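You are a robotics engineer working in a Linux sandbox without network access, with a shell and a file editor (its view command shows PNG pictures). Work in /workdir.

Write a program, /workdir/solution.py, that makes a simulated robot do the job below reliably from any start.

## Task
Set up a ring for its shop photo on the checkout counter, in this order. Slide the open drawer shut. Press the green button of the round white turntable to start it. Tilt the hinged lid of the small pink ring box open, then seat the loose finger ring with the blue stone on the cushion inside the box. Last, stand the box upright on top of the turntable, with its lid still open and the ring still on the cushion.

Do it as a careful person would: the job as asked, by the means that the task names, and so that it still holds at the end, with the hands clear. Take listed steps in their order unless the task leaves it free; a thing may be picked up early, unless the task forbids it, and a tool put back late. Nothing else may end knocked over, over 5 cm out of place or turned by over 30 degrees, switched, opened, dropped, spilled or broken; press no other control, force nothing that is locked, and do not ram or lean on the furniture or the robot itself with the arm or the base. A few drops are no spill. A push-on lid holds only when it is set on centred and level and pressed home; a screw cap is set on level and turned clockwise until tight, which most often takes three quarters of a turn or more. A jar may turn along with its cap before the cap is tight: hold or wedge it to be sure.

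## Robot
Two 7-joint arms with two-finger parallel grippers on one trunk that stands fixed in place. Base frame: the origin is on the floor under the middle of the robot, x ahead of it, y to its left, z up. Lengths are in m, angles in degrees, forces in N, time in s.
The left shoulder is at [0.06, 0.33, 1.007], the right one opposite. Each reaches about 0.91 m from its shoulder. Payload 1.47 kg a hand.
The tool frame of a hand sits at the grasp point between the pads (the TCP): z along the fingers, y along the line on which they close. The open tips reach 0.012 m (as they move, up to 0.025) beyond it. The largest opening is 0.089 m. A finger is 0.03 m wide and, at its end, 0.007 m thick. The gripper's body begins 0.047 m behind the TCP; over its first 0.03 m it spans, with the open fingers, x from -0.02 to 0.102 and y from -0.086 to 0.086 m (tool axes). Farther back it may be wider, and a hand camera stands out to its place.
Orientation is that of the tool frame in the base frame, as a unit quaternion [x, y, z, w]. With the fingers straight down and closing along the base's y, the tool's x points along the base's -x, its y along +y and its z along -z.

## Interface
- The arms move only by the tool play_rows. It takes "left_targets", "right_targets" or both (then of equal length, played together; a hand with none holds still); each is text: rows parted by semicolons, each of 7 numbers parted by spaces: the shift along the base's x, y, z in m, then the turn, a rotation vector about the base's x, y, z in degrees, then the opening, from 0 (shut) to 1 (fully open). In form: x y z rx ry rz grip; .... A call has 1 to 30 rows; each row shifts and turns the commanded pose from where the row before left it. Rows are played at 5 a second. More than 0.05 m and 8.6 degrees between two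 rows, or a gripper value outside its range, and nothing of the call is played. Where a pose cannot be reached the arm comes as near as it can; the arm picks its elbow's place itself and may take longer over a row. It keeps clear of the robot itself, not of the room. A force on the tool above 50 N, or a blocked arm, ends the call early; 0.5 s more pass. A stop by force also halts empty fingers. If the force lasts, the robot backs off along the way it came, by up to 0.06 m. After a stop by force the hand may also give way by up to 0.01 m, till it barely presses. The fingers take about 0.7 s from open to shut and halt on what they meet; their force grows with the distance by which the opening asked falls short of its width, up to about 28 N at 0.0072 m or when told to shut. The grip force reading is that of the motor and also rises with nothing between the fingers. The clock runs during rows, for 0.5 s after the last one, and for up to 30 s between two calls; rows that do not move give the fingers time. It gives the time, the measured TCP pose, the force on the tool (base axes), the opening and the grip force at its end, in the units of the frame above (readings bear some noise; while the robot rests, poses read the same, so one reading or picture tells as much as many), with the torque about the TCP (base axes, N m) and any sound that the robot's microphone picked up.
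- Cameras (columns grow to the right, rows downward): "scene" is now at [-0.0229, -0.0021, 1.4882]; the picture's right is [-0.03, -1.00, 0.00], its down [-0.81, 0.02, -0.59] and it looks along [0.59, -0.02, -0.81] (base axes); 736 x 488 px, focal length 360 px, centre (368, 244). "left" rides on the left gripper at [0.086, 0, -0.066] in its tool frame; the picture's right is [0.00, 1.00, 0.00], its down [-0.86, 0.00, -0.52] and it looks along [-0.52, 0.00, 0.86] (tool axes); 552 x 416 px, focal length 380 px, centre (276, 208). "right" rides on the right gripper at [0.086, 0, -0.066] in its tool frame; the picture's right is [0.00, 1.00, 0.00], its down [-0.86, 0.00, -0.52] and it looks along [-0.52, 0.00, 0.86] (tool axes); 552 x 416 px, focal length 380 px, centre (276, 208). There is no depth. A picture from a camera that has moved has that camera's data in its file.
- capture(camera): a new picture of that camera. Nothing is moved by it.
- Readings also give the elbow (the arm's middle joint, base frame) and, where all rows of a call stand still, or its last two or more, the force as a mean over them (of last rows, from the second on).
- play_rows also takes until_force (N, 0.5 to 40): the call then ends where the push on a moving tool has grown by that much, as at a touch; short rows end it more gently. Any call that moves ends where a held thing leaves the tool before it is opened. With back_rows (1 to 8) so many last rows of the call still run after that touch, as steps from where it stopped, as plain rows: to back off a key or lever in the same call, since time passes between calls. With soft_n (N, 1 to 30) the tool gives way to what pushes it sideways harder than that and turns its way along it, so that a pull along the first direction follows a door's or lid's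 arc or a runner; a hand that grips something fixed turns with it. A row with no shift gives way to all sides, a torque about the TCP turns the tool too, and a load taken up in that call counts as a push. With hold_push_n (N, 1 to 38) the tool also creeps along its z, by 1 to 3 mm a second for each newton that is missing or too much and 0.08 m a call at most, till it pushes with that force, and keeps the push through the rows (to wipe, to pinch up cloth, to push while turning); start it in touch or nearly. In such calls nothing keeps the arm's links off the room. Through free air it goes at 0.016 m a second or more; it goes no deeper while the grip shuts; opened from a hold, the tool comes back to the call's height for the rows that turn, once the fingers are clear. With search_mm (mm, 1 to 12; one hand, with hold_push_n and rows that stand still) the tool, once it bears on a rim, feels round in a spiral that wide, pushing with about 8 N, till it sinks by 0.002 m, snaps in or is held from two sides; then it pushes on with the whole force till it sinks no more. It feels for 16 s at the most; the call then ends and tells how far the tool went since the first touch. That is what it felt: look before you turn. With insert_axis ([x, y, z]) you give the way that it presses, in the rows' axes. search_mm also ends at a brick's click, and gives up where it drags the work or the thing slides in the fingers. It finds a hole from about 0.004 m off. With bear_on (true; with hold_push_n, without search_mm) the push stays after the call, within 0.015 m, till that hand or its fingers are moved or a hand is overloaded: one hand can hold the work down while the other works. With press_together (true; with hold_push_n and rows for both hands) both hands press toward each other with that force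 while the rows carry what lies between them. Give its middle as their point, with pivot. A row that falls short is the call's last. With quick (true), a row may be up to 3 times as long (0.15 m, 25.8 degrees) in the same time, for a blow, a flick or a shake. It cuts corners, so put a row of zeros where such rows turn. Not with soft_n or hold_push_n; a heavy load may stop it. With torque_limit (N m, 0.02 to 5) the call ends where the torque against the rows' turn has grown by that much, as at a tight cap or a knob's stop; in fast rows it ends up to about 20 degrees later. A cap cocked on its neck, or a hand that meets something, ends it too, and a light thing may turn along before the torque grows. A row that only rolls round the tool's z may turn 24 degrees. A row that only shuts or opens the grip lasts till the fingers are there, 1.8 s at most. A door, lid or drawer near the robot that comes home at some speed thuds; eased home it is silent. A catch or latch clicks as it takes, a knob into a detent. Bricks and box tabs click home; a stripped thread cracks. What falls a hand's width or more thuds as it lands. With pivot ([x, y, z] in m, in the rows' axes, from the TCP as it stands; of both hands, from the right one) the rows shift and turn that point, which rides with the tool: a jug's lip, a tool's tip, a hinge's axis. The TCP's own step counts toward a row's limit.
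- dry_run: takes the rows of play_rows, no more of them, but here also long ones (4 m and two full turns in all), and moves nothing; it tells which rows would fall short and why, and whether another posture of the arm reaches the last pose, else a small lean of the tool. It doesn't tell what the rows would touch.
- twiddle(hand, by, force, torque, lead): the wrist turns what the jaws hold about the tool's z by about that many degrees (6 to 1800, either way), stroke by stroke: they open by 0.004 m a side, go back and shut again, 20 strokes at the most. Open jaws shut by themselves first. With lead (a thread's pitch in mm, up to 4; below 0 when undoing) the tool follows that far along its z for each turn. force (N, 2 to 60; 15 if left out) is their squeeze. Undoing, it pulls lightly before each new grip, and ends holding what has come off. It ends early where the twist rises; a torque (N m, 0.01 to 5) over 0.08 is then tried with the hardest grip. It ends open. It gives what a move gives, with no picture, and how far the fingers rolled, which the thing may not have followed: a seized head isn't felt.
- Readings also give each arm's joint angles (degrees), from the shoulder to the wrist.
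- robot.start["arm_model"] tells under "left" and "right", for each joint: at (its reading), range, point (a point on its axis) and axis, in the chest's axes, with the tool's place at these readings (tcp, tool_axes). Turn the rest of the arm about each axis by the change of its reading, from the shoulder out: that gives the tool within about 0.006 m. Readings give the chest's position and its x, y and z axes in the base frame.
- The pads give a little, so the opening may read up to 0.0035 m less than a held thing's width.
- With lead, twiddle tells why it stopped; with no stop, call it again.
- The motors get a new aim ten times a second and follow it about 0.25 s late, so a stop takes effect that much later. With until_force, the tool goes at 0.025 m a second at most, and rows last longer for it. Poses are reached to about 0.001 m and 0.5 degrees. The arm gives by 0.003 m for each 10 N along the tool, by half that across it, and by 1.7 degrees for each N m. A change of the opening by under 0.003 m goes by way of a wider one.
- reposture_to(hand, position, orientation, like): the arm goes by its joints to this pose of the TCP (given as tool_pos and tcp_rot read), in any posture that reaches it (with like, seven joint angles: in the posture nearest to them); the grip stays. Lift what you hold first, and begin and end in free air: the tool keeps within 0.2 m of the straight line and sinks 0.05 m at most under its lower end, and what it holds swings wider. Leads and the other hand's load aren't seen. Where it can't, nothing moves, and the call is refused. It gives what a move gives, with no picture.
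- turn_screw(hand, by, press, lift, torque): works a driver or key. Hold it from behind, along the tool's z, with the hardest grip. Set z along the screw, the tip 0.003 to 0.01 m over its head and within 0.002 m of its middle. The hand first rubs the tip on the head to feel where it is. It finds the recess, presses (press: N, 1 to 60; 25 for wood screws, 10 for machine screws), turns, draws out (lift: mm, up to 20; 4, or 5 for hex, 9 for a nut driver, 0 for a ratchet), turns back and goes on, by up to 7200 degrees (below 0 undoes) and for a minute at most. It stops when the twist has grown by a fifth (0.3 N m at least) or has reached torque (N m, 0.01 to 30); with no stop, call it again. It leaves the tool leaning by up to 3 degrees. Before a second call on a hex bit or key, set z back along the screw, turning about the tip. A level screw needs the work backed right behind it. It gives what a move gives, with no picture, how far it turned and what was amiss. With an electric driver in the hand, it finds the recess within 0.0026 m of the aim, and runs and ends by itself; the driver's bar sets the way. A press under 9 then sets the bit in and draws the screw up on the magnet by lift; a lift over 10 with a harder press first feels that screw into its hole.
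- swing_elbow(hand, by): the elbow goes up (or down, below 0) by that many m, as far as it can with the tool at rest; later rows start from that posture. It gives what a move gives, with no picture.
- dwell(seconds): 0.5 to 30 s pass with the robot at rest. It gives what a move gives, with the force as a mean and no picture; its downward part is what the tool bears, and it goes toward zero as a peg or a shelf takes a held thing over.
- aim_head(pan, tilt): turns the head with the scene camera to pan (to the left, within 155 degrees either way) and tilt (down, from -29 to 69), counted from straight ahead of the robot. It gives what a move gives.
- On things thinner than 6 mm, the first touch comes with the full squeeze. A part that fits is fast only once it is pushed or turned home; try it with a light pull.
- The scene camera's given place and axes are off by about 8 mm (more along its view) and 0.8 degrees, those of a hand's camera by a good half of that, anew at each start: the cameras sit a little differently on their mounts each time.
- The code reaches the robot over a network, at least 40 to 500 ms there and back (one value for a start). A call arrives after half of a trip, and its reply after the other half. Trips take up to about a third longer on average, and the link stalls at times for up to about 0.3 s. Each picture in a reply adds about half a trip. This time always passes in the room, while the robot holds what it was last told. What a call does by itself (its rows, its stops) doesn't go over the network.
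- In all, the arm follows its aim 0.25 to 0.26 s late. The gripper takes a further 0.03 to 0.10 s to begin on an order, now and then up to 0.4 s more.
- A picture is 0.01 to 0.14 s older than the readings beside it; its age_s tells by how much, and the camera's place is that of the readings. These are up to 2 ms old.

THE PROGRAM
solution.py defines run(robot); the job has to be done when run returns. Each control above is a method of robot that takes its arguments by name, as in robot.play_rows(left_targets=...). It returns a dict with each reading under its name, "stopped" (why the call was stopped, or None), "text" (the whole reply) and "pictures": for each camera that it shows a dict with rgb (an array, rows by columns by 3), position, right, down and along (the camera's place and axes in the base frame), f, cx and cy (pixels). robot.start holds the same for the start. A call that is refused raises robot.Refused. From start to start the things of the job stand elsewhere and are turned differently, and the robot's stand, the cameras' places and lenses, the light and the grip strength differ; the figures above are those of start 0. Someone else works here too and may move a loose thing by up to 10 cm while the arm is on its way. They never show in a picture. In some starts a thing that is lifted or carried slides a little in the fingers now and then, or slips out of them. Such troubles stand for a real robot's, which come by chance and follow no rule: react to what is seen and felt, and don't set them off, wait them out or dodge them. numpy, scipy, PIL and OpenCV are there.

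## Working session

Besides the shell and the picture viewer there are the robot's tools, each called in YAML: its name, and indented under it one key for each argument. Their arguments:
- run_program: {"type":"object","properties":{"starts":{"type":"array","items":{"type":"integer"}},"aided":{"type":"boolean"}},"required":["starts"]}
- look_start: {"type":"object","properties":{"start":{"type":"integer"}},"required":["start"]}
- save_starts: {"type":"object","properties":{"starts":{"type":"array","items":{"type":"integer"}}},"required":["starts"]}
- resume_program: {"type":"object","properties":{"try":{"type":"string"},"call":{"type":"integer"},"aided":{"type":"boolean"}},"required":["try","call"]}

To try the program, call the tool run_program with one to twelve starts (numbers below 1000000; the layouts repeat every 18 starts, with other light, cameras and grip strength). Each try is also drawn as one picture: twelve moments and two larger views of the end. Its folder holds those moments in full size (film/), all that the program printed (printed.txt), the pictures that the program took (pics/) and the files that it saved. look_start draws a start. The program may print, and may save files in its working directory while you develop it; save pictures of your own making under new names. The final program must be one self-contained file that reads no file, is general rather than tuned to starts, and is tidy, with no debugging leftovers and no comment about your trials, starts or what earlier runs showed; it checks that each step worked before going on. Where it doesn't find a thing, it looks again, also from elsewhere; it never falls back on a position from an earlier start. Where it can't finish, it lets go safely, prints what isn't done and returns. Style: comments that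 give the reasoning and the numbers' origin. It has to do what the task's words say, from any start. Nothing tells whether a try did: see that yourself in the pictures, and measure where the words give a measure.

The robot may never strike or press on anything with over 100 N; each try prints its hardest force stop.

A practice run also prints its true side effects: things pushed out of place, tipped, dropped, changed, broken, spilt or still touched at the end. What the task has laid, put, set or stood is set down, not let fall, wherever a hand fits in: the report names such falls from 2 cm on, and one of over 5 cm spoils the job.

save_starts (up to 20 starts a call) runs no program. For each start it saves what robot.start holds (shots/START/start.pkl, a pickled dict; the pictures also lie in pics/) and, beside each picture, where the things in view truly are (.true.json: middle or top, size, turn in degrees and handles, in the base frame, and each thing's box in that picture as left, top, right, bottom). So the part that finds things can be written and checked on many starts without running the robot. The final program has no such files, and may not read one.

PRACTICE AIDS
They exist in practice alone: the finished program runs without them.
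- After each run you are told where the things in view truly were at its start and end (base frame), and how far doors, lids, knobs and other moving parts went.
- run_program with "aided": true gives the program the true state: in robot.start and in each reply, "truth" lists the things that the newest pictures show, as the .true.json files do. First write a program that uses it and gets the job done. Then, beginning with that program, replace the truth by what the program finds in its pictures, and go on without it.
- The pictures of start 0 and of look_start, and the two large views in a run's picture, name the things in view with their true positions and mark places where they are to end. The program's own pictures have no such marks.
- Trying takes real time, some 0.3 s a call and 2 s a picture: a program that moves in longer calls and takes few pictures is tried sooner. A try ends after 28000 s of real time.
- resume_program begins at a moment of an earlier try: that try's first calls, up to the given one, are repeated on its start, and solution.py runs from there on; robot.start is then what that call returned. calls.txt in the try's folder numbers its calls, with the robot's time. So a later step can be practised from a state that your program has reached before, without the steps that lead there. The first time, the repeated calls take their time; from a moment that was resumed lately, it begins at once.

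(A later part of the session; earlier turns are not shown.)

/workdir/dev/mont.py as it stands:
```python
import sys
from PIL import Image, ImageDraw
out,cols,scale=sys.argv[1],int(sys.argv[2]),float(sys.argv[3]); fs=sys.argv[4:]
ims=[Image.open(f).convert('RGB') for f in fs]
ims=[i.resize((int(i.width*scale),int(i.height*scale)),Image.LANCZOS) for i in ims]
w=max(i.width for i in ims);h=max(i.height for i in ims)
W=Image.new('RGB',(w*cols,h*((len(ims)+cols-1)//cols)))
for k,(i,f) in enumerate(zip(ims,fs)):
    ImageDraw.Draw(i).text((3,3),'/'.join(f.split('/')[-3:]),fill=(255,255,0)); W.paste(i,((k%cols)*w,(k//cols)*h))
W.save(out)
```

run_program:
  starts: [0]
  aided: true

```text
start 0: the program ran to its end; ended at 38 s after 37 calls; force stops 0; side effects: none; picture: runs/006_start0/film.png
truly, at the start (base frame, m): earring cards drawer middle [0.512, 0.047, 0.739], slid to 0.12 (shut 0.0, open 0.338); photo turntable button middle [0.667, 0.05, 0.88], slid to -0.0 (shut 0.0, open 0.002); pink ring box lid middle [0.483, 0.045, 0.895], turned to -0.0 degrees (shut 0.0, open 95.0); blue solitaire ring middle [0.67, -0.126, 0.863], turned -50.0 degrees; pink ring box cushion top [0.483, 0.045, 0.882], turned -147.0 degrees; ring box middle [0.483, 0.045, 0.871], turned -147.0 degrees; photo turntable top [0.77, 0.05, 0.91], turned -90.0 degrees; rubber stamp middle [0.54, 0.25, 0.899], turned -90.0 degrees; earring sleeve middle [0.51, -0.23, 0.862], turned -90.0 degrees; blank gift card middle [0.54, 0.39, 0.86], turned -90.0 degrees; ink pad middle [0.67, 0.25, 0.868], turned -90.0 degrees; stud earring card middle [0.4, 0.202, 0.742], turned -90.0 degrees; kite earring card middle [0.47, 0.202, 0.742], turned -90.0 degrees; two-bead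 earring card middle [0.4, 0.264, 0.742], turned -90.0 degrees; flower earring card middle [0.4, 0.14, 0.742], turned -90.0 degrees; earring sleeve middle [0.51, -0.33, 0.862], turned -90.0 degrees
truly, at the end (base frame, m): earring cards drawer middle [0.512, 0.047, 0.739], slid to 0.12 (shut 0.0, open 0.338); photo turntable button middle [0.667, 0.05, 0.88], slid to -0.0 (shut 0.0, open 0.002); pink ring box lid middle [0.496, 0.028, 0.911], turned to 80.0 degrees (shut 0.0, open 95.0); blue solitaire ring middle [0.67, -0.126, 0.863], turned -50.0 degrees; pink ring box cushion top [0.478, 0.056, 0.882], turned -147.0 degrees; ring box middle [0.478, 0.056, 0.871], turned -147.0 degrees; flower earring card middle [0.47, 0.016, 0.742], turned -90.0 degrees; two-bead earring card middle [0.47, 0.078, 0.742], turned -90.0 degrees; oval drop earring card middle [0.4, 0.016, 0.742], turned -90.0 degrees; kite earring card middle [0.4, 0.078, 0.742], turned -90.0 degrees; four-bead earring card middle [0.47, -0.046, 0.742], turned -90.0 degrees; star earring card middle [0.47, 0.14, 0.742], turned -90.0 degrees; rubber stamp middle [0.54, 0.25, 0.899], turned -90.0 degrees; triangle earring card middle [0.4, -0.046, 0.742], turned -90.0 degrees; flower earring card middle [0.4, 0.14, 0.742], turned -90.0 degrees; three-bead earring card middle [0.47, -0.108, 0.742], turned -90.0 degrees
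truly, parts that move: earring cards drawer slides from 0 (shut) to 338 (open) mm: 120 at the start, 120 to 120 on the way, 120 at the end; photo turntable button slides from 0 (shut) to 2 (open) mm: -0 at the start, -0 to -0 on the way, -0 at the end; pink ring box lid turns from 0 (shut) to 95 (open) degrees: -0 at the start, -0 to 80 on the way, 80 at the end; photo turntable plate turns from 0 (shut) to 360 (open) degrees: -0 at the start, -0 to -0 on the way, -0 at the end
right grip 0.0527 0.0 [-1.4, 0.4, -0.6]
right grip 0.0498 27.6 [-0.5, 0.7, 0.5]
[-0.13, -0.5, 2.46]
8 Ff -0.5 Fz 2.6 T -0.08 err [ 0.1 -0.1  2.2] lid 7.9 box [0.483, 0.046, 0.871] -147.0 0 ring [0.67, -0.126, 0.863] -50.0 0
16 Ff -1.5 Fz 4.3 T -0.16 err [ 0.1 -0.   2.5] lid 15.9 box [0.483, 0.047, 0.871] -147.0 0 ring [0.67, -0.126, 0.863] -50.0 0
24 Ff -1.4 Fz 4.1 T -0.09 err [0.3 0.3 2.8] lid 23.9 box [0.483, 0.048, 0.871] -147.0 0 ring [0.67, -0.126, 0.863] -50.0 0
32 Ff -0.7 Fz 4.1 T -0.04 err [0.5 0.8 3.2] lid 31.9 box [0.482, 0.05, 0.871] -147.0 0 ring [0.67, -0.126, 0.863] -50.0 0
40 Ff -0.3 Fz 3.8 T -0.06 err [0.4 0.1 3.3] lid 40.1 box [0.481, 0.05, 0.871] -147.0 0 ring [0.67, -0.126, 0.863] -50.0 0
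48 Ff -1.2 Fz 4.6 T -0.00 err [0.2 0.1 3.5] lid 48.3 box [0.481, 0.051, 0.871] -147.0 0 ring [0.67, -0.126, 0.863] -50.0 0
56 Ff -0.8 Fz 5.1 T -0.00 err [0.5 0.6 3.6] lid 56.2 box [0.481, 0.052, 0.871] -147.0 0 ring [0.67, -0.126, 0.863] -50.0 0
64 Ff -1.3 Fz 5.3 T -0.02 err [0.9 0.5 3.7] lid 64.4 box [0.48, 0.053, 0.871] -147.0 0 ring [0.67, -0.126, 0.863] -50.0 0
72 Ff -0.7 Fz 5.0 T 0.09 err [1.1 0.5 3.7] lid 72.2 box [0.48, 0.054, 0.871] -147.0 0 ring [0.67, -0.126, 0.863] -50.0 0
80 Ff 0.6 Fz 5.0 T 0.13 err [0.4 1.4 3.7] lid 79.5 box [0.478, 0.056, 0.871] -147.0 1 ring [0.67, -0.126, 0.863] -50.0 0
right grip 0.071 0.0 [0.0, -0.4, 0.2]
 lid 80.0 box [0.478, 0.056, 0.871] -147.0 0 ring [0.67, -0.126, 0.863] -50.0 0
 lid 80.0 box [0.478, 0.056, 0.871] -147.0 0 ring [0.67, -0.126, 0.863] -50.0 0
 lid 80.0 box [0.478, 0.056, 0.871] -147.0 0 ring [0.67, -0.126, 0.863] -50.0 0
```

```bash
cd /workdir; cd runs/006_start0; python3 ../../dev/mont.py ../../pics/m.png 3 0.9 e8.png e16.png e40.png e80.png f2.png f3.png
```

```text
(no output)
```

View /workdir/pics/m.png

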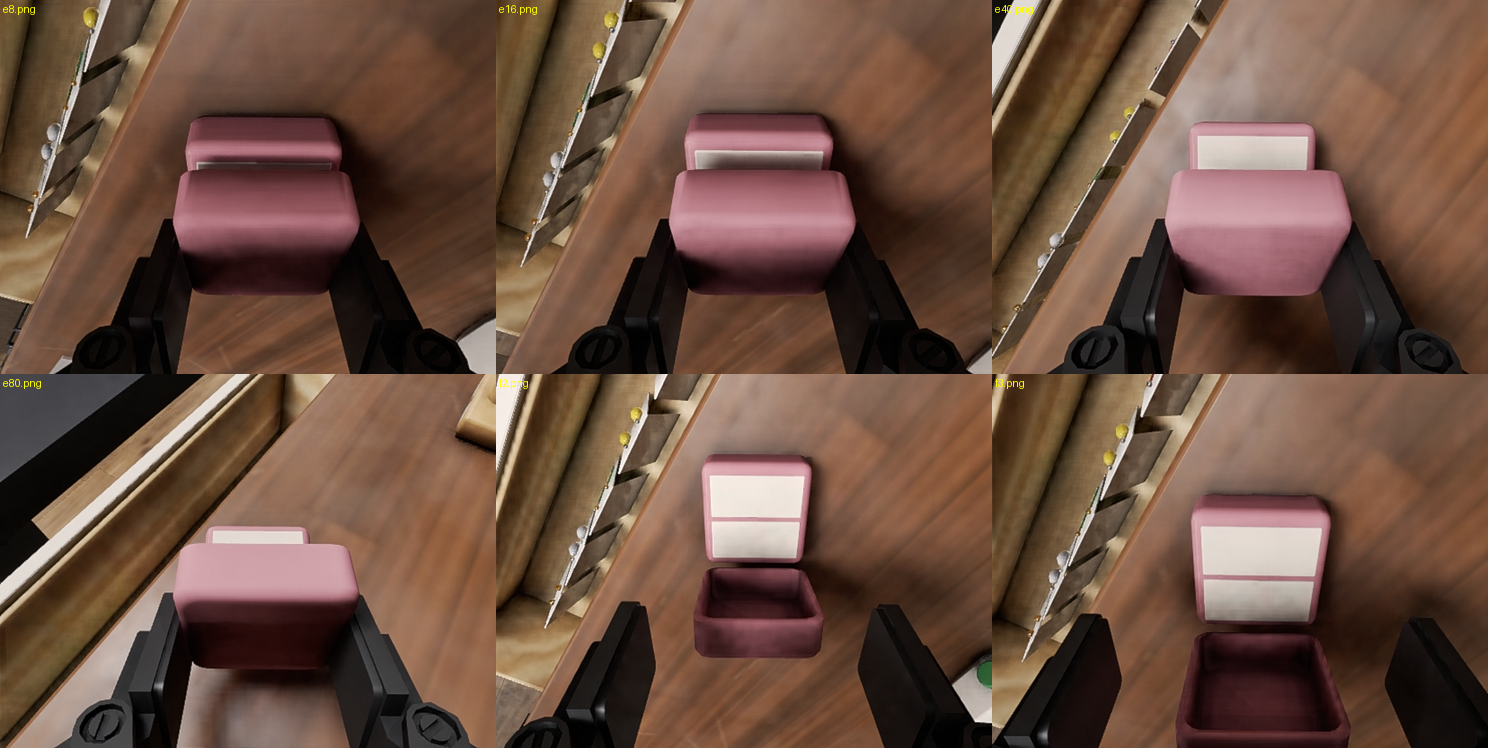

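```bash
cd /workdir; python3 - <<'E'
import pickle, numpy as np, cv2
for i in range(18):
    s=pickle.load(open(f'shots/{i}/start.pkl','rb'))
    print(i,np.round(s['left_joint angles']).astype(int),np.round(s['right_joint angles']).astype(int),s['pictures']['scene']['f'],s['pictures']['right']['f'],s['pictures']['left']['f'])
P,_=pickle.load(open('runs/003_start0/a_scene.pkl','rb'))
def rect(P,z,x0,x1,y0,y1,res):
    X,Y=np.meshgrid(np.arange(x1,x0,-res),np.arange(y1,y0,-res),indexing='ij')
    d=np.stack([X,Y,np.full_like(X,z)],-1)-P['position']
    w=d@P['along']; u=P['cx']+P['f']*(d@P['right'])/w; v=P['cy']+P['f']*(d@P['down'])/w
    return cv2.remap(P['rgb'],(u-.5).astype('f4'),(v-.5).astype('f4'),cv2.INTER_CUBIC)
im=rect(P,0.86,0.15,1.1,-0.55,0.65,0.001)[:,:,::-1].copy()
for x in np.arange(0.2,1.1,0.1):
    r=int(round((1.1-x)*1000)); cv2.line(im,(0,r),(1200,r),(0,255,255),1); cv2.putText(im,f'{x:.1f}',(2,r-2),0,0.5,(0,255,255))
for y in np.arange(-0.5,0.65,0.1):
    c=int(round((0.65-y)*1000)); cv2.line(im,(c,0),(c,950),(0,255,255),1); cv2.putText(im,f'{y:.1f}',(c+2,12),0,0.5,(0,255,255))
cv2.imwrite('pics/m.png',im)
E
```

```text
0 [  73  -29  -42  120  -19   83 -142] [  53  -17  -15  115   -4   81 -140] 360.2 379.6 379.6
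1 [-93 -18  30 110   9  86 116] [  44  -13    4   99    1   94 -131] 332.9 379.6 379.6
2 [  50  -18  -13  104   -4   94 -142] [  58  -22  -20  119   -7   83 -140] 275.4 379.6 379.6
3 [  54  -21  -16  107   -6   93 -142] [  61  -21  -22  106   -8   94 -140] 376.3 379.6 379.6
4 [  78  -35  -44  121  -24   86 -139] [  54  -18  -15  117   -5   80 -140] 305.2 379.6 379.6
5 [  68  -35  -26  114  -15   98 -137] [  56  -21  -18  116   -6   84 -140] 359.9 379.6 379.6
6 [  49  -25  -14  118   -6   87 -143] [  61  -23  -22  109   -8   93 -139] 335.2 379.6 379.6
7 [  51  -14  -12  100   -3   94 -141] [  78  -30  -44  117  -20   86 -141] 302.4 379.6 379.6
8 [-51 -30  36 122  17  83 159] [  41  -12   -3  102   -1   90 -142] 367.8 379.6 379.6
9 [  67  -39  -27  121  -16   94 -136] [  46  -16   -8  116   -2   80 -142] 369.6 379.6 379.6
10 [  63  -24  -23  111   -9   91 -139] [  58  -21  -19  102   -7   98 -141] 297.7 379.6 379.6
11 [  63  -28  -24  116  -11   90 -138] [  70  -29  -28  108  -13   98 -137] 292.8 379.6 379.6
12 [  63  -26  -23  111  -10   93 -139] [  59  -24  -21  117   -8   86 -140] 377.7 379.6 379.6
13 [  59  -41  -22  121  -14   98 -140] [  37  -10    1   96    0   94 -142] 360.8 379.6 379.6
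14 [  63  -40  -24  117  -15  100 -138] [  54  -21  -16  117   -6   83 -141] 346.9 379.6 379.6
15 [  78  -37  -43  120  -24   89 -139] [  58  -23  -20  117   -8   86 -140] 284.2 379.6 379.6
16 [  39  -33  -20  124  -11   87 -158] [  49  -15  -10  108   -3   87 -141] 275.7 379.6 379.6
17 [  63  -30  -24  121  -12   87 -138] [  57  -29  -21  121  -10   86 -140] 374.8 379.6 379.6
```

View /workdir/pics/m.png

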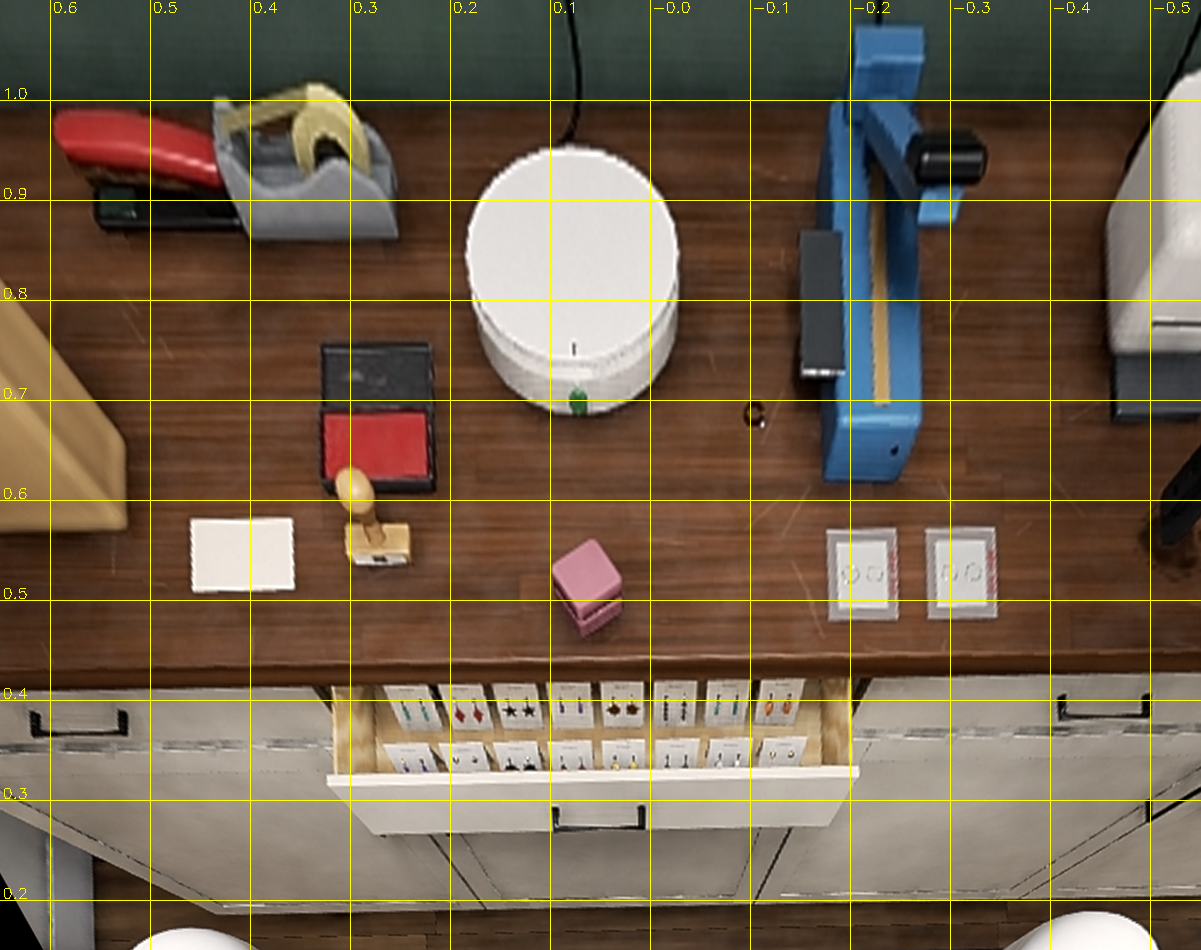

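```bash
cd /workdir; python3 - <<'E'
import pickle, numpy as np, cv2
from scipy.spatial.transform import Rotation as Rot
rows=[]
for i in (0,4,10,11):
    s=pickle.load(open(f'shots/{i}/start.pkl','rb')); o=[]
    for h in ('left','right'):
        P=s['pictures'][h]; R=Rot.from_quat(s[h+'_tcp_rot']).as_matrix(); p=np.array(s[h+'_tool_pos']); w=s[h+'_width']
        im=(255*(P['rgb'][:,:,::-1]/255.)**0.6).astype(np.uint8); im=cv2.resize(im,None,fx=3,fy=3,interpolation=cv2.INTER_CUBIC)
        for sg in (-1,1):
            for q in ([.015,sg*w/2,.012],[.015,sg*(w/2+.007),.012],[-.015,sg*w/2,.012],[.015,sg*w/2,-.02]):
                d=p+R@q-P['position']; z=d@P['along']; u=P['cx']+P['f']*(d@P['right'])/z; v=P['cy']+P['f']*(d@P['down'])/z
                cv2.circle(im,(int(u*3),int(v*3)),3,(0,255,0),-1)
                if i==0 and h=='left': print(q,u,v)
        o+=[im[230*3:380*3:1,45*3:175*3],im[230*3:380*3,385*3:515*3]]
    rows.append(np.hstack(o))
im=np.vstack(rows[:2]); cv2.imwrite('pics/m.png',im)
E
```

```text
[0.015, -0.04435, 0.012] 111.55238647082297 281.75376985362453
[0.015, -0.05135, 0.012] 86.02641473826864 281.7558998851167
[-0.015, -0.04435, 0.012] 132.93370045268577 353.6961755027863
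[0.015, -0.04435, -0.02] 52.74945621838063 390.016396601678
[0.015, 0.04435, 0.012] 435.1814729676229 281.7267644117461
[0.015, 0.05135, 0.012] 460.73563597534906 281.72463202781444
[-0.015, 0.04435, 0.012] 414.5693924740656 353.7047078963798
[0.015, 0.04435, -0.02] 492.016086265746 390.05493263131365
```

View /workdir/pics/m.png

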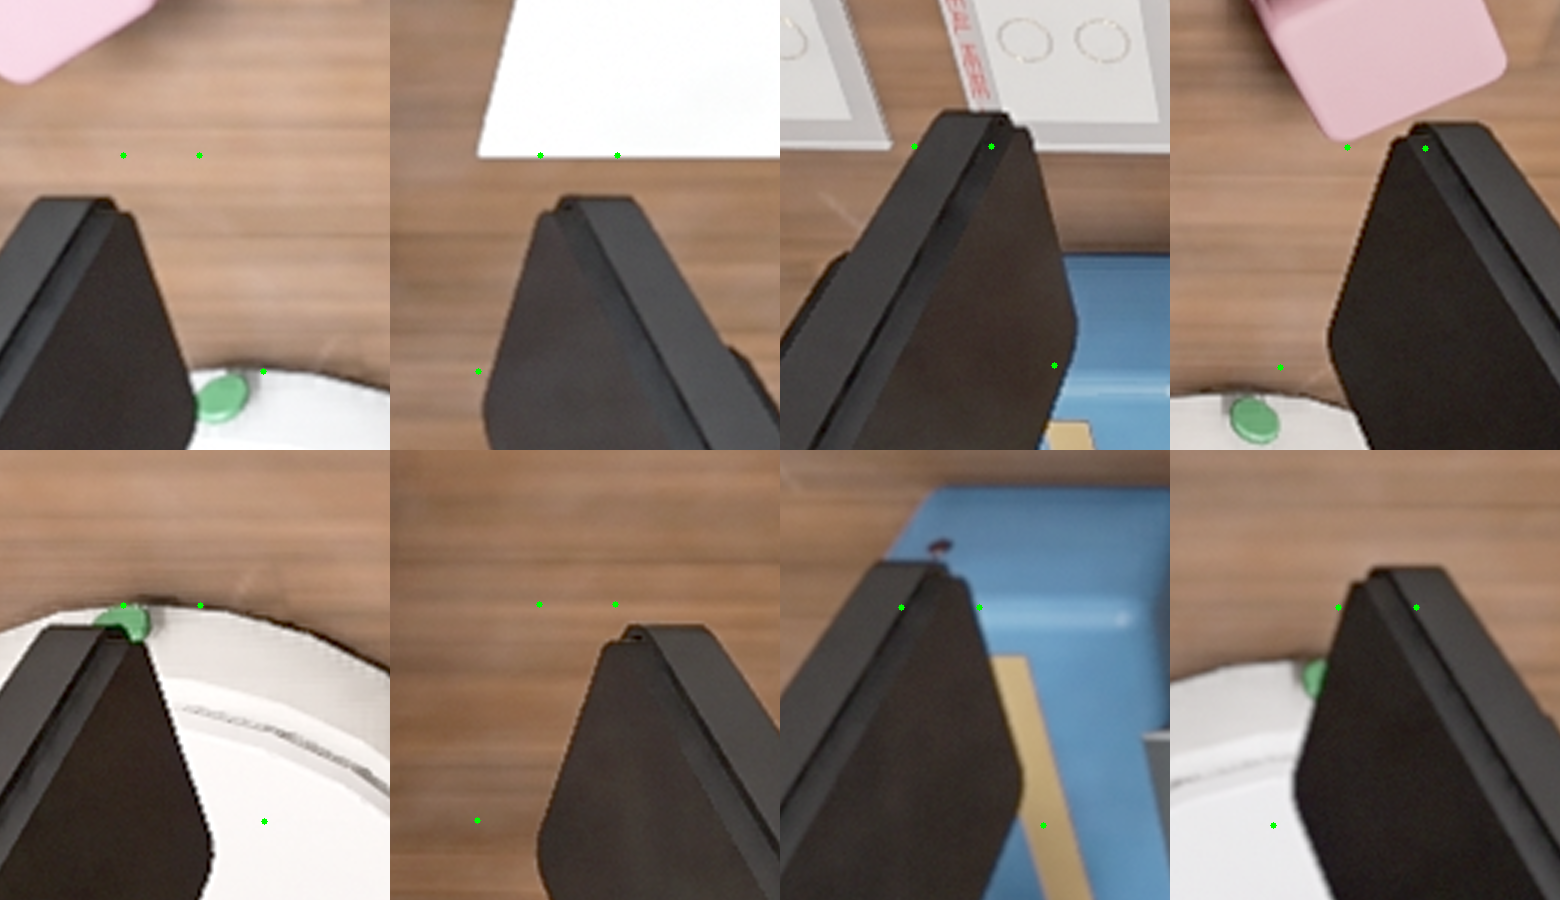

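```bash
cd /workdir; cat > dev/aided.py <<'E'
import numpy as np, cv2, pickle
from scipy.spatial.transform import Rotation
UP=np.array([0,0,1.]); COUNTER=0.86; FULL=0.0888
def log(*a):
    with open('log.txt','a') as f: print(*a,file=f)
def wrap(a): return (a+180)%360-180
def level(deg): return np.array([np.cos(np.radians(deg)),np.sin(np.radians(deg)),0.])
def axes(heading,tilt):
    h=level(heading); s,c=np.sin(np.radians(tilt)),np.cos(np.radians(tilt))
    x,z=c*h+s*UP,s*h-c*UP
    return np.column_stack([x,np.cross(z,x),z])
def tip_reach(w): return np.sqrt(0.055**2-(w/2-0.009)**2)-0.030
def tcp_for(tip,heading,tilt,w): return np.asarray(tip)-axes(heading,tilt)[:,2]*tip_reach(w)
def at(p,z): return np.array([p[0],p[1],z])
class Hand:
    def __init__(s,job,name):
        s.job,s.name=job,name; s.shoulder=np.array([0.06,0.33 if name=='left' else -0.33,1.007]); s.opening=FULL
        j7=job.last[name+'_joint angles'][6]
        s.heading=s.bearing(s.measured()[0])+(j7 if name=='left' else -j7); s.sync()
    def read(s,k): return s.job.last[f'{s.name}_{k}']
    def measured(s): return np.array(s.read('tool_pos')),Rotation.from_quat(s.read('tcp_rot')).as_matrix()
    def bearing(s,p): return np.degrees(np.arctan2(p[1]-s.shoulder[1],p[0]-s.shoulder[0]))
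    def sync(s):
        s.pos,s.rot=s.measured()
        s.heading+=wrap(np.degrees(np.arctan2(s.rot[0,1],-s.rot[1,1]))-s.heading)
        s.tilt=np.degrees(np.arctan2(s.rot[2,0],-s.rot[2,2]))
    def play(s,poses,**k):
        for i in range(0,len(poses),30):
            rows=[]
            for p,h,t in poses[i:i+30]:
                R=axes(h,t); rows.append([*(p-s.pos),*Rotation.from_matrix(R@s.rot.T).as_rotvec(degrees=True),min(1,s.opening/FULL)])
                s.pos,s.rot,s.heading,s.tilt=np.array(p),R,h,t
            o=s.job.note(s.job.robot.play_rows(**{s.name+'_targets':'; '.join(' '.join(f'{v:.5f}' for v in r) for r in rows)},**k))
            m,R=s.measured()
            log(s.name,o['time'],m.round(4),f'h{s.heading:.0f} t{s.tilt:.0f} err',((m-s.pos)*1000).round(1),round(np.degrees(Rotation.from_matrix(R@s.rot.T).magnitude()),1),'F',s.read('wrist_force'),'w',s.read('width'),np.round(s.read('joint angles')).astype(int),o['stopped'] or '')
            if o['stopped']: s.sync(); return o['stopped']
    def move(s,p,heading=None,tilt=None,speed=0.2,turn=36,rest=1,**k):
        p=np.asarray(p,float); b=s.bearing(p)
        heading=s.heading if heading is None else b+wrap(heading-b); tilt=s.tilt if tilt is None else tilt
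        dur=max(np.linalg.norm(p-s.pos)/speed,np.hypot(heading-s.heading,tilt-s.tilt)/turn)
        n=int(np.ceil(dur*5))+2; w=np.minimum(np.minimum(np.arange(1,n+1),np.arange(n,0,-1))/3,1); f=np.cumsum(w)/w.sum()
        poses=[(s.pos+a*(p-s.pos),s.heading+a*(heading-s.heading),s.tilt+a*(tilt-s.tilt)) for a in f]
        return s.play(poses+[poses[-1]]*rest,**k)
    def grip(s,w):
        s.opening=w; s.play([(s.pos,s.heading,s.tilt)]); return s.read('width')
    def snap(s,name): return s.job.snap(s.name,name)
    def above(s,target,height,heading,name,tilt=31):
        R=axes(heading,tilt); along=R@np.array([-0.517,0,0.856])
        s.move(at(target,COUNTER)-along*height-R@np.array([0.086,0,-0.066]),heading,tilt,rest=3); return s.snap(name)
class Job:
    def __init__(s,robot):
        s.robot=robot; s.truth={}; s.note(robot.start); s.n=0; s.L,s.R=Hand(s,'left'),Hand(s,'right')
    def note(s,o):
        if 'left_tool_pos' in o: s.last=o
        for t in o.get('truth') or []: s.truth[t['name']]=t
        return o
    def snap(s,c,name):
        o=s.note(s.robot.capture(camera=c)); P=o['pictures'][c]; s.n+=1
        cv2.imwrite(f'v{s.n:02d}_{name}.png',P['rgb'][:,:,::-1])
        pickle.dump((c,P,{k:v for k,v in s.last.items() if k not in('pictures','text','truth','arm_model')},o.get('truth')),open(f'v{s.n:02d}_{name}.pkl','wb'))
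        t=s.truth; l=t['pink ring box lid']; x=t['ring box']; r=t.get('blue solitaire ring',{})
        log('  #',name,'lid',l['now'],'box',x['centre'],x['yaw'],x['tilt'],'ring',r.get('centre'),r.get('yaw'),r.get('tilt'),'plate',t.get('photo turntable plate',{}).get('now'),'drawer',t['earring cards drawer']['now'])
        return P
    def box(s): x=s.truth['ring box']; return np.array(x['centre']),x['yaw']-90
def stroke(J,H,hinge,front,lid0,lid1,t0,ab):
    f=level(front)
    def tcp(lid):
        s,c=np.sin(np.radians(lid)),np.cos(np.radians(lid))
        return tcp_for(hinge+f*(ab[0]*c-ab[1]*s)+UP*(ab[0]*s+ab[1]*c),front,t0+lid-lid0,0.05)
    H.move(tcp(lid0),front,t0,speed=0.08,rest=2); H.grip(0.056); H.grip(0); J.snap('right','lidgrip')
    zero=np.array(J.note(J.robot.dwell(seconds=0.6))['right_mean force'])
    dz=-0.003; H.move(tcp(lid0)+UP*dz); n=int(np.ceil((lid1-lid0)/12.5)); dx=0
    for k in range(n):
        poses=[]
        for j in range(1,5):
            lid=lid0+(lid1-lid0)*(k+j/4)/n; dx+=0.0003
            poses.append((tcp(lid)+UP*dz+f*dx,front,t0+lid-lid0))
        H.play(poses+[poses[-1]]*3); F=np.array(H.read('mean force'))-zero; log('   F',F.round(1),dz)
        if k==0: J.snap('right','peek')
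        dz+=np.clip((F[2]-5)*0.0004,-0.0015,0.0015)
    H.move(H.measured()[0]); H.grip(0.07)
    return hinge+f*dx,tcp(lid1)+f*dx
def run(robot):
    J=Job(robot); L,R=J.L,J.R
    L.move([0.25,0.5,1.15],-60,0); R.move([0.25,-0.42,1.15],90,0)
    J.note(robot.aim_head(pan=3,tilt=50)); J.snap('scene','survey')
    tt=np.array(J.truth['photo turntable']['top']); hd=np.array(J.truth['earring cards drawer']['handles'][0])
    # drawer
    R.opening=0; tip=np.array([hd[0]-0.012,hd[1]-0.11,0.785])
    R.move(tcp_for(at(tip,0.95),180,-10,0),180,-10); R.snap('drawer')
    R.move(tcp_for(tip,180,-10,0),speed=0.1,until_force=None) if 0 else R.move(tcp_for(tip,180,-10,0),speed=0.1)
    print(R.move(tcp_for(tip+[0.10,0,0],180,-35,0),180,-35,speed=0.06,until_force=20))
    print(R.move(R.pos+[0.1,0,0],speed=0.025,until_force=15)); print('face',R.measured()[0]+R.rot@[-0.015,0,0.025],'handle',hd,R.read('wrist_force'))
    R.move(R.pos+[-0.05,0,0]); R.move(at(R.pos,1.02),180,0); J.snap('scene','shut')
    R.opening=FULL
    for k,d in enumerate([(-0.22,-0.10),(-0.2,0.08),(-0.02,-0.13)]):
        p=tt+[*d,0]; R.above(p,0.30,R.bearing(p),f'look{k}')
    R.above(tt+[-0.10,0,0],0.24,0,'button',tilt=45)
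    # button
    btn=np.array(J.truth['photo turntable button']['handles'][0]); R.opening=0
    p=btn+[-0.015,0,0.001]-axes(0,25)@[0.015,0,0.025]
    R.move(p+UP*0.08,0,25); R.move(p,speed=0.1,rest=2)
    print(R.move(p+[0.025,0,0],speed=0.012,until_force=6),R.measured()[0]+R.rot@[0.015,0,0.025],btn,R.read('wrist_force'),J.last['text'][:200])
    R.move(p); R.move(p+UP*0.08); R.opening=FULL
    R.above(tt+[-0.02,0,0],0.3,R.bearing(tt),'tt1'); log(J.last['time']); J.note(robot.dwell(seconds=1)); R.snap('tt2'); log(J.last['time'])
    # box
    c,front=J.box(); ring=np.array(J.truth['blue solitaire ring']['centre'])
    spot=max([tt+[-0.25,dy,0] for dy in(-0.06,0.04)],key=lambda p:min(0.09,np.linalg.norm((p-ring)[:2]))); F=30
    R.above(c,0.2,R.bearing(c),'box'); c,front=J.box()
    b=R.bearing(c); h=min([front+90*k for k in range(4)],key=lambda h:max(abs(wrap(h-b)),abs(wrap(h+F-front-b))))
    R.opening=0.075; R.move(at(c,0.96),h,0,rest=2); R.snap('boxnear'); c,front=J.box()
    R.move(at(c,0.897),speed=0.08,rest=2); R.snap('boxat'); print('width',R.grip(0),wrap(h-front))
    R.move(at(c,0.912)); R.move(at(spot,0.912),h+F-front,speed=0.1); R.snap('boxheld'); print(R.move(at(spot,0.89),speed=0.02,until_force=3)); R.grip(0.075)
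    R.move(at(spot,0.96)); R.move(at(spot,0.96),F,0,rest=2); R.snap('boxset'); c,front=J.box(); front=F+wrap(front-F)
    hinge=at(c,0.883)-level(front)*0.026
    hinge,_=stroke(J,R,hinge,front,0,50,-8,(0.018,0.006))
    hinge,p=stroke(J,R,hinge,front,50,92,3,(0.012,0.006))
    R.move(p+UP*0.07); R.snap('open45'); R.above(hinge+level(front)*0.02,0.2,front,'open',tilt=10)
    # ring
    R.move(at(R.pos,1.02)); R.above(ring,0.22,R.bearing(ring),'ring'); t=J.truth['blue solitaire ring']; ring=np.array(t['centre'])
    h,t=(90,0) if ring[1]-tt[1]<-0.16 else (R.bearing(ring),10 if ring[0]>0.7 else 0)
    R.opening=0.04; R.move(at(ring,0.97),h,t,rest=2); R.snap('ringhover'); ring=np.array(J.truth['blue solitaire ring']['centre'])
    p=tcp_for(at(ring,0.86)+level(h)*0.0008*t,h,t,0.04); R.move(p+UP*0.012,speed=0.1,rest=2); R.snap('ringnear')
    print(R.move(p-UP*0.006,speed=0.012,until_force=3),'tips',R.measured()[0]+R.rot@[-0.015,0,tip_reach(0.04)],R.read('wrist_force'))
    R.move(R.pos+UP*0.002); R.snap('ringat'); print('ringwidth',R.grip(0),R.read('wrist_force')); z=R.pos[2]
    R.move(at(R.pos,0.975),speed=0.1); R.snap('ringheld'); c,front=J.box()
    R.move(at(c+level(front)*0.002,0.975),front,0,speed=0.12,rest=2); R.snap('ringover')
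    R.move(at(R.pos,z+0.032),speed=0.08); print(R.move(at(R.pos,z+0.015),speed=0.012,until_force=3),R.pos[2]-z)
    R.move(R.pos+UP*0.0005); R.grip(0.034); R.move(at(R.pos,0.98),speed=0.08,rest=2); R.snap('seated')
    # carry
    c,front=J.box(); f=level(front); hinge=at(c,0.883)-f*0.026
    p=tcp_for(hinge-f*0.0064+UP*0.012,front,45,0.05); R.opening=0.075
    R.move(p+UP*0.07,front,45,rest=2); R.snap('carryhover'); R.move(p,speed=0.08,rest=2); R.grip(0.056); print('lidwidth',R.grip(0)); R.snap('carrygrip')
    R.move(p+UP*0.065,speed=0.06); R.snap('carried'); q=at(tt+(p-c),p[2]+0.065); R.move(q,speed=0.08,rest=2); R.snap('overplate')
    print(R.move(q-UP*0.025,speed=0.012,until_force=2.5),R.pos[2]-p[2]); R.snap('onplate')
    R.opening=FULL; p=R.pos; R.play([(p+UP*0.0005,front,45)]*2+[(p+(UP-f*0.6)*d,front,45) for d in(0.01,0.03,0.06,0.08,0.09,0.09)]); R.snap('done1')
    J.note(robot.dwell(seconds=3)); R.snap('done2')
    R.move([0.3,-0.35,1.15],60,0); J.snap('scene','end')
E
cp dev/aided.py solution.py
```

```text
(no output)
```

run_program:
  starts: [1]
  aided: true

```text
start 1: the program ran to its end; ended at 193 s after 114 calls; force stops 0; side effects: none; picture: runs/007_start1/film.png
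truly, at the start (base frame, m): earring cards drawer middle [0.412, 0.097, 0.739], slid to 0.12 (shut 0.0, open 0.338); photo turntable button middle [0.567, 0.1, 0.88], slid to -0.0 (shut 0.0, open 0.002); pink ring box lid middle [0.357, 0.138, 0.895], turned to -0.0 degrees (shut 0.0, open 95.0); blue solitaire ring middle [0.607, -0.082, 0.863], turned 94.0 degrees; pink ring box cushion top [0.357, 0.138, 0.882], turned 103.0 degrees; ring box middle [0.357, 0.138, 0.871], turned 103.0 degrees; photo turntable top [0.67, 0.1, 0.91], turned -90.0 degrees; kraft gift bag middle [0.51, 0.62, 0.924]; earring sleeve middle [0.41, -0.18, 0.862], turned -90.0 degrees; wrapping tissue middle [0.47, 0.85, 0.86]; blank gift card middle [0.44, 0.44, 0.86], turned -90.0 degrees; bag sealer arm middle [0.625, -0.18, 0.996], turned to 24.0 degrees (shut 24.0, open -1.0); earring sleeve middle [0.41, -0.28, 0.862], turned -90.0 degrees; oval drop earring card middle [0.3, -0.058, 0.742], turned -90.0 degrees; triangle earring card middle [0.3, 0.004, 0.742], turned -90.0 degrees; three-bead earring card middle [0.37, -0.058, 0.742], turned -90.0 degrees
truly, at the end (base frame, m): earring cards drawer middle [0.532, 0.097, 0.739], slid to -0.0 (shut 0.0, open 0.338); photo turntable button middle [0.568, 0.1, 0.88], slid to -0.0 (shut 0.0, open 0.002); pink ring box lid middle [0.695, 0.077, 0.96], turned to 86.2 degrees (shut 0.0, open 95.0); blue solitaire ring middle [0.665, 0.104, 0.935], turned 141.0 degrees; pink ring box cushion top [0.668, 0.101, 0.932], turned -133.0 degrees; ring box middle [0.668, 0.101, 0.921], turned -133.0 degrees; photo turntable top [0.67, 0.1, 0.91], turned 4.0 degrees; earring sleeve middle [0.41, -0.28, 0.862], turned -90.0 degrees;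 blank gift card middle [0.44, 0.44, 0.86], turned -90.0 degrees; earring sleeve middle [0.41, -0.18, 0.862], turned -90.0 degrees; kraft gift bag middle [0.51, 0.62, 0.924]; rubber stamp middle [0.44, 0.3, 0.899], turned -90.0 degrees; bag sealer arm middle [0.631, -0.188, 0.996], turned to 24.0 degrees (shut 24.0, open -1.0); card reader cancel key middle [0.376, -0.654, 0.885], slid to -0.0 (shut 0.0, open 0.002); card reader five key middle [0.409, -0.67, 0.891], slid to -0.0 (shut 0.0, open 0.002); tag printer power middle [0.67, -0.455, 0.963], slid to -0.0 (shut 0.0, open 0.002)
truly, parts that move: earring cards drawer slides from 0 (shut) to 338 (open) mm: 120 at the start, -0 to 120 on the way, -0 at the end; photo turntable button slides from 0 (shut) to 2 (open) mm: -0 at the start, -0 to 1.4 on the way, -0 at the end; pink ring box lid turns from 0 (shut) to 95 (open) degrees: -0 at the start, -0 to 95 on the way, 86.2 at the end; bag sealer arm turns from 24 (shut) to -1 (open) degrees: 24 at the start, 24 to 24 on the way, 24 at the end; card reader cancel key slides from 0 (shut) to 2 (open) mm: -0 at the start, -0 to -0 on the way, -0 at the end; card reader five key slides from 0 (shut) to 2 (open) mm: -0 at the start, -0 to -0 on the way, -0 at the end; card reader enter key slides from 0 (shut) to 2 (open) mm: -0 at the start, -0 to -0 on the way, -0 at the end; photo turntable plate turns from 0 (shut) to 360 (open) degrees: -0 at the start, -0 to 6016.5 on the way, 6016.5 at the end
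None
stopped in row 13 (right hand): the force on the tool changed by as much as was asked; the commanded pose now lies on the row's line, as far along as the tool got
face [ 0.35120838 -0.01267408  0.79428453] handle [0.207 0.097 0.762] [-2.5, 0.5, 0.3]
stopped in row 10 (right hand): the force on the tool changed by as much as was asked; the commanded pose now lies on the row's line, as far along as the tool got [0.56674817 0.10078695 0.88186421] [0.565 0.1   0.88 ] [-1.6, 0.0, 0.0] time: 56.1
left_tool_pos: [0.251, 0.4987, 1.1503]
left_tcp_rot: [0.867, -0.499, 0.001, -0.001]
left_wrist_force: [-0.1, -0.1, 0.9]
left_wrist_torque: [0.0, -0.05, -0.01]
left_width: 0.0887
left_grip_f
width 0.0495 0.0
stopped in row 7 (right hand): the force on the tool changed by as much as was asked; the commanded pose now lies on the row's line, as far along as the tool got
stopped in row 9 (right hand): the force on the tool changed by as much as was asked; the commanded pose now lies on the row's line, as far along as the tool got tips [ 0.60521494 -0.09716728  0.86025375] [0.9, -0.7, 0.9]
ringwidth 0.0259 [0.1, 0.1, -0.1]
stopped in row 8 (right hand): the force on the tool changed by as much as was asked; the commanded pose now lies on the row's line, as far along as the tool got 0.02210000000000001
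lidwidth 0.05
stopped in row 10 (right hand): the force on the tool changed by as much as was asked; the commanded pose now lies on the row's line, as far along as the tool got 0.04940433352531837
```

```bash
cd /workdir; cd runs/007_start1; grep -E '^  #|^   F|^[0-9]' log.txt | cut -c1-150; head -12 log.txt | cut -c1-170
```

```text
  # survey lid -0.0 box [0.357, 0.138, 0.871] 103.0 0 ring [0.607, -0.082, 0.863] 94.0 0 plate None drawer 0.12
  # drawer lid -0.0 box [0.357, 0.138, 0.871] 103.0 0 ring [0.607, -0.082, 0.863] 94.0 0 plate None drawer 0.12
  # shut lid -0.0 box [0.357, 0.138, 0.871] 103.0 0 ring [0.607, -0.082, 0.863] 94.0 0 plate None drawer -0.0
  # look0 lid -0.0 box [0.357, 0.138, 0.871] 103.0 0 ring [0.607, -0.082, 0.863] 94.0 0 plate -0.0 drawer -0.0
  # look1 lid -0.0 box [0.357, 0.138, 0.871] 103.0 0 ring [0.607, -0.082, 0.863] 94.0 0 plate -0.0 drawer -0.0
  # look2 lid -0.0 box [0.357, 0.138, 0.871] 103.0 0 ring [0.607, -0.082, 0.863] 94.0 0 plate -0.0 drawer -0.0
  # button lid -0.0 box [0.357, 0.138, 0.871] 103.0 0 ring [0.607, -0.082, 0.863] 94.0 0 plate -0.0 drawer -0.0
  # tt1 lid -0.0 box [0.357, 0.138, 0.871] 103.0 0 ring [0.607, -0.082, 0.863] 94.0 0 plate 307.0 drawer -0.0
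61.9
  # tt2 lid -0.0 box [0.357, 0.138, 0.871] 103.0 0 ring [0.607, -0.082, 0.863] 94.0 0 plate 395.5 drawer -0.0
63.9
  # box lid -0.0 box [0.357, 0.138, 0.871] 103.0 0 ring [0.607, -0.082, 0.863] 94.0 0 plate 556.3 drawer -0.0
  # boxnear lid -0.0 box [0.357, 0.138, 0.871] 103.0 0 ring [0.607, -0.082, 0.863] 94.0 0 plate 707.7 drawer -0.0
  # boxat lid -0.0 box [0.357, 0.138, 0.871] 103.0 0 ring [0.607, -0.082, 0.863] 94.0 0 plate 824.2 drawer -0.0
  # boxheld lid 0.0 box [0.421, 0.041, 0.885] 120.0 0 ring [0.607, -0.082, 0.863] 94.0 0 plate 1096.6 drawer -0.0
  # boxset lid 0.0 box [0.421, 0.04, 0.871] 120.0 0 ring [0.607, -0.082, 0.863] 94.0 0 plate 1417.4 drawer -0.0
  # lidgrip lid 0.1 box [0.421, 0.041, 0.871] 120.0 0 ring [0.607, -0.082, 0.863] 94.0 0 plate 1653.6 drawer -0.0
   F [-0.9 -0.3  5.4] -0.003
  # peek lid 12.2 box [0.423, 0.043, 0.871] 120.0 0 ring [0.607, -0.082, 0.863] 94.0 0 plate 1884.9 drawer -0.0
   F [-0.4  0.6  4.9] -0.0028560000000000005
   F [-0.2  0.7  2.6] -0.0028880000000000004
   F [-0.1  0.3  4.1] -0.0038480000000000003
  # lidgrip lid 46.0 box [0.425, 0.043, 0.871] 120.0 0 ring [0.607, -0.082, 0.863] 94.0 0 plate 2535.9 drawer -0.0
   F [-0.6  0.2  5. ] -0.003
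  # peek lid 56.6 box [0.427, 0.045, 0.871] 120.0 0 ring [0.607, -0.082, 0.863] 94.0 0 plate 2767.2 drawer -0.0
   F [0.  0.7 3.3] -0.003
   F [-0.4 -0.3  5.1] -0.0036639999999999997
   F [-0.5 -0.3  4.8] -0.0036279999999999997
  # open45 lid 86.0 box [0.43, 0.046, 0.871] 120.0 0 ring [0.607, -0.082, 0.863] 94.0 0 plate 3255.1 drawer -0.0
  # open lid 86.0 box [0.43, 0.046, 0.871] 120.0 0 ring [0.607, -0.082, 0.863] 94.0 0 plate 3389.3 drawer -0.0
  # ring lid 86.0 box [0.43, 0.046, 0.871] 120.0 0 ring [0.607, -0.082, 0.863] 94.0 0 plate 3607.9 drawer -0.0
  # ringhover lid 86.0 box [0.43, 0.046, 0.871] 120.0 0 ring [0.607, -0.082, 0.863] 94.0 0 plate 3787.3 drawer -0.0
  # ringnear lid 86.0 box [0.43, 0.046, 0.871] 120.0 0 ring [0.607, -0.082, 0.863] 94.0 0 plate 3902.9 drawer -0.0
  # ringat lid 86.0 box [0.43, 0.046, 0.871] 120.0 0 ring [0.607, -0.082, 0.863] 94.0 0 plate 4091.3 drawer -0.0
  # ringheld lid 86.0 box [0.43, 0.046, 0.871] 120.0 0 ring [0.607, -0.082, 0.952] 94.0 1 plate 4264.8 drawer -0.0
  # ringover lid 86.0 box [0.43, 0.046, 0.871] 120.0 0 ring [0.433, 0.046, 0.952] 34.0 1 plate 4434.2 drawer -0.0
  # seated lid 86.0 box [0.43, 0.046, 0.871] 120.0 0 ring [0.433, 0.048, 0.885] 34.0 0 plate 4870.6 drawer -0.0
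  # carryhover lid 86.0 box [0.43, 0.046, 0.871] 120.0 0 ring [0.433, 0.048, 0.885] 34.0 0 plate 5012.9 drawer -0.0
  # carrygrip lid 85.9 box [0.431, 0.045, 0.871] 121.0 0 ring [0.435, 0.047, 0.885] 35.0 0 plate 5257.3 drawer -0.0
  # carried lid 95.0 box [0.429, 0.046, 0.933] 121.0 9 ring [0.434, 0.049, 0.946] 35.0 9 plate 5382.4 drawer -0.0
  # overplate lid 95.0 box [0.67, 0.101, 0.933] 121.0 9 ring [0.675, 0.104, 0.946] 35.0 9 plate 5606.9 drawer -0.0
  # onplate lid 86.2 box [0.672, 0.102, 0.921] 121.0 0 ring [0.676, 0.104, 0.935] 35.0 0 plate 5727.1 drawer -0.0
  # done1 lid 86.0 box [0.669, 0.102, 0.921] -149.0 0 ring [0.666, 0.105, 0.935] 124.0 0 plate 5837.2 drawer -0.0
  # done2 lid 86.1 box [0.672, 0.099, 0.921] 30.0 0 ring [0.674, 0.095, 0.935] -56.0 0 plate 6016.5 drawer -0.0
  # end lid 86.2 box [0.668, 0.101, 0.921] -141.0 0 ring [0.666, 0.105, 0.935] 133.0 0 plate 6016.5 drawer -0.0
left 6.7 [0.2554 0.523  1.1447] h-25 t0 err [ 0.4 -0.8  1.6] 0.2 F [0.7, 1.0, -0.2] w 0.0887 [-45 -37   0 120   0  97 -70] 
left 8.8 [0.251  0.4987 1.1503] h-60 t0 err [ 1.  -1.3  0.3] 0.3 F [-0.6, -0.1, 0.5] w 0.0887 [-35 -40  -4 121  -2  99 -98] 
right 12.6 [ 0.248  -0.4182  1.1504] h90 t0 err [-2.   1.8  0.4] 0.2 F [-0.4, -0.4, 0.5] w 0.0888 [ 12 -52 -16 124 -13 107 -92] 
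  # survey lid -0.0 box [0.357, 0.138, 0.871] 103.0 0 ring [0.607, -0.082, 0.863] 94.0 0 plate None drawer 0.12
right 18.1 [ 0.192  -0.0103  0.9735] h180 t-10 err [ 1.2  2.7 -0.4] 0.1 F [0.0, 0.0, 0.5] w 0.0 [  47  -30   23  143    2   61 -113] 
  # drawer lid -0.0 box [0.357, 0.138, 0.871] 103.0 0 ring [0.607, -0.082, 0.863] 94.0 0 plate None drawer 0.12
right 21.4 [ 0.1927 -0.014   0.8091] h180 t-10 err [ 1.9 -1.   0.2] 0.1 F [0.1, 0.6, 0.3] w 0.0 [  41   -9   31  157  -10   28 -100] 
right 26.0 [ 0.2814 -0.013   0.8057] h180 t-35 err [ 0.3 -0.   0.8] 0.3 F [-0.9, 0.5, -0.5] w 0.0 [ 26   0  39 152 -71  33 -52] 
right 29.3 [ 0.3246 -0.0128  0.8062] h180 t-35 err [-56.5   0.2   1.3] 0.3 F [-2.5, 0.5, 0.3] w 0.0 [ 23   4  35 148 -77  32 -54] stopped in row 13 (right hand): the forc
right 30.9 [ 0.2738 -0.0132  0.8057] h180 t-35 err [-0.8 -0.4 -0.5] 0.1 F [-0.7, -0.7, -0.5] w 0.0 [ 27  -1  39 152 -70  33 -52] 
right 33.4 [ 0.2763 -0.0127  1.0188] h180 t0 err [ 1.7  0.1 -1.2] 0.3 F [-1.1, -0.4, 0.2] w 0.0 [  44  -18   11  127    4   72 -127] 
  # shut lid -0.0 box [0.357, 0.138, 0.871] 103.0 0 ring [0.607, -0.082, 0.863] 94.0 0 plate None drawer -0.0
```

```bash
cd /workdir/runs/007_start1; python3 ../../dev/mont.py ../../pics/m.png 4 0.75 v*_look0.png v*_look2.png v*_button.png v*_tt1.png v*_boxnear.png v*_open45.png v*_ringnear.png v*_ringheld.png v*_ringover.png v*_seated.png v*_overplate.png v*_done1.png; grep -A7 '# overplate' log.txt | cut -c1-140
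```

```text
  # overplate lid 95.0 box [0.67, 0.101, 0.933] 121.0 9 ring [0.675, 0.104, 0.946] 35.0 9 plate 5606.9 drawer -0.0
right 182.3 [0.6283 0.0763 0.9604] h30 t45 err [0.2 0.5 9.4] 0.2 F [-0.3, -0.4, 0.7] w 0.05 [-127  -25  162  109    8    3    2] stopped in 
  # onplate lid 86.2 box [0.672, 0.102, 0.921] 121.0 0 ring [0.676, 0.104, 0.935] 35.0 0 plate 5727.1 drawer -0.0
right 184.8 [0.5823 0.0494 1.0496] h30 t45 err [ 0.8  0.1 -0.8] 0.3 F [-0.8, -1.0, -0.7] w 0.0889 [-112   -8  147  116   -3   13   10] 
  # done1 lid 86.0 box [0.669, 0.102, 0.921] -149.0 0 ring [0.666, 0.105, 0.935] 124.0 0 plate 5837.2 drawer -0.0
  # done2 lid 86.1 box [0.672, 0.099, 0.921] 30.0 0 ring [0.674, 0.095, 0.935] -56.0 0 plate 6016.5 drawer -0.0
right 193.0 [ 0.2981 -0.3517  1.1508] h60 t0 err [-1.9 -1.7  0.8] 0.2 F [0.0, 0.1, 0.3] w 0.0889 [-127   53  154  120  -22  109  -31] 
  # end lid 86.2 box [0.668, 0.101, 0.921] -141.0 0 ring [0.666, 0.105, 0.935] 133.0 0 plate 6016.5 drawer -0.0
```

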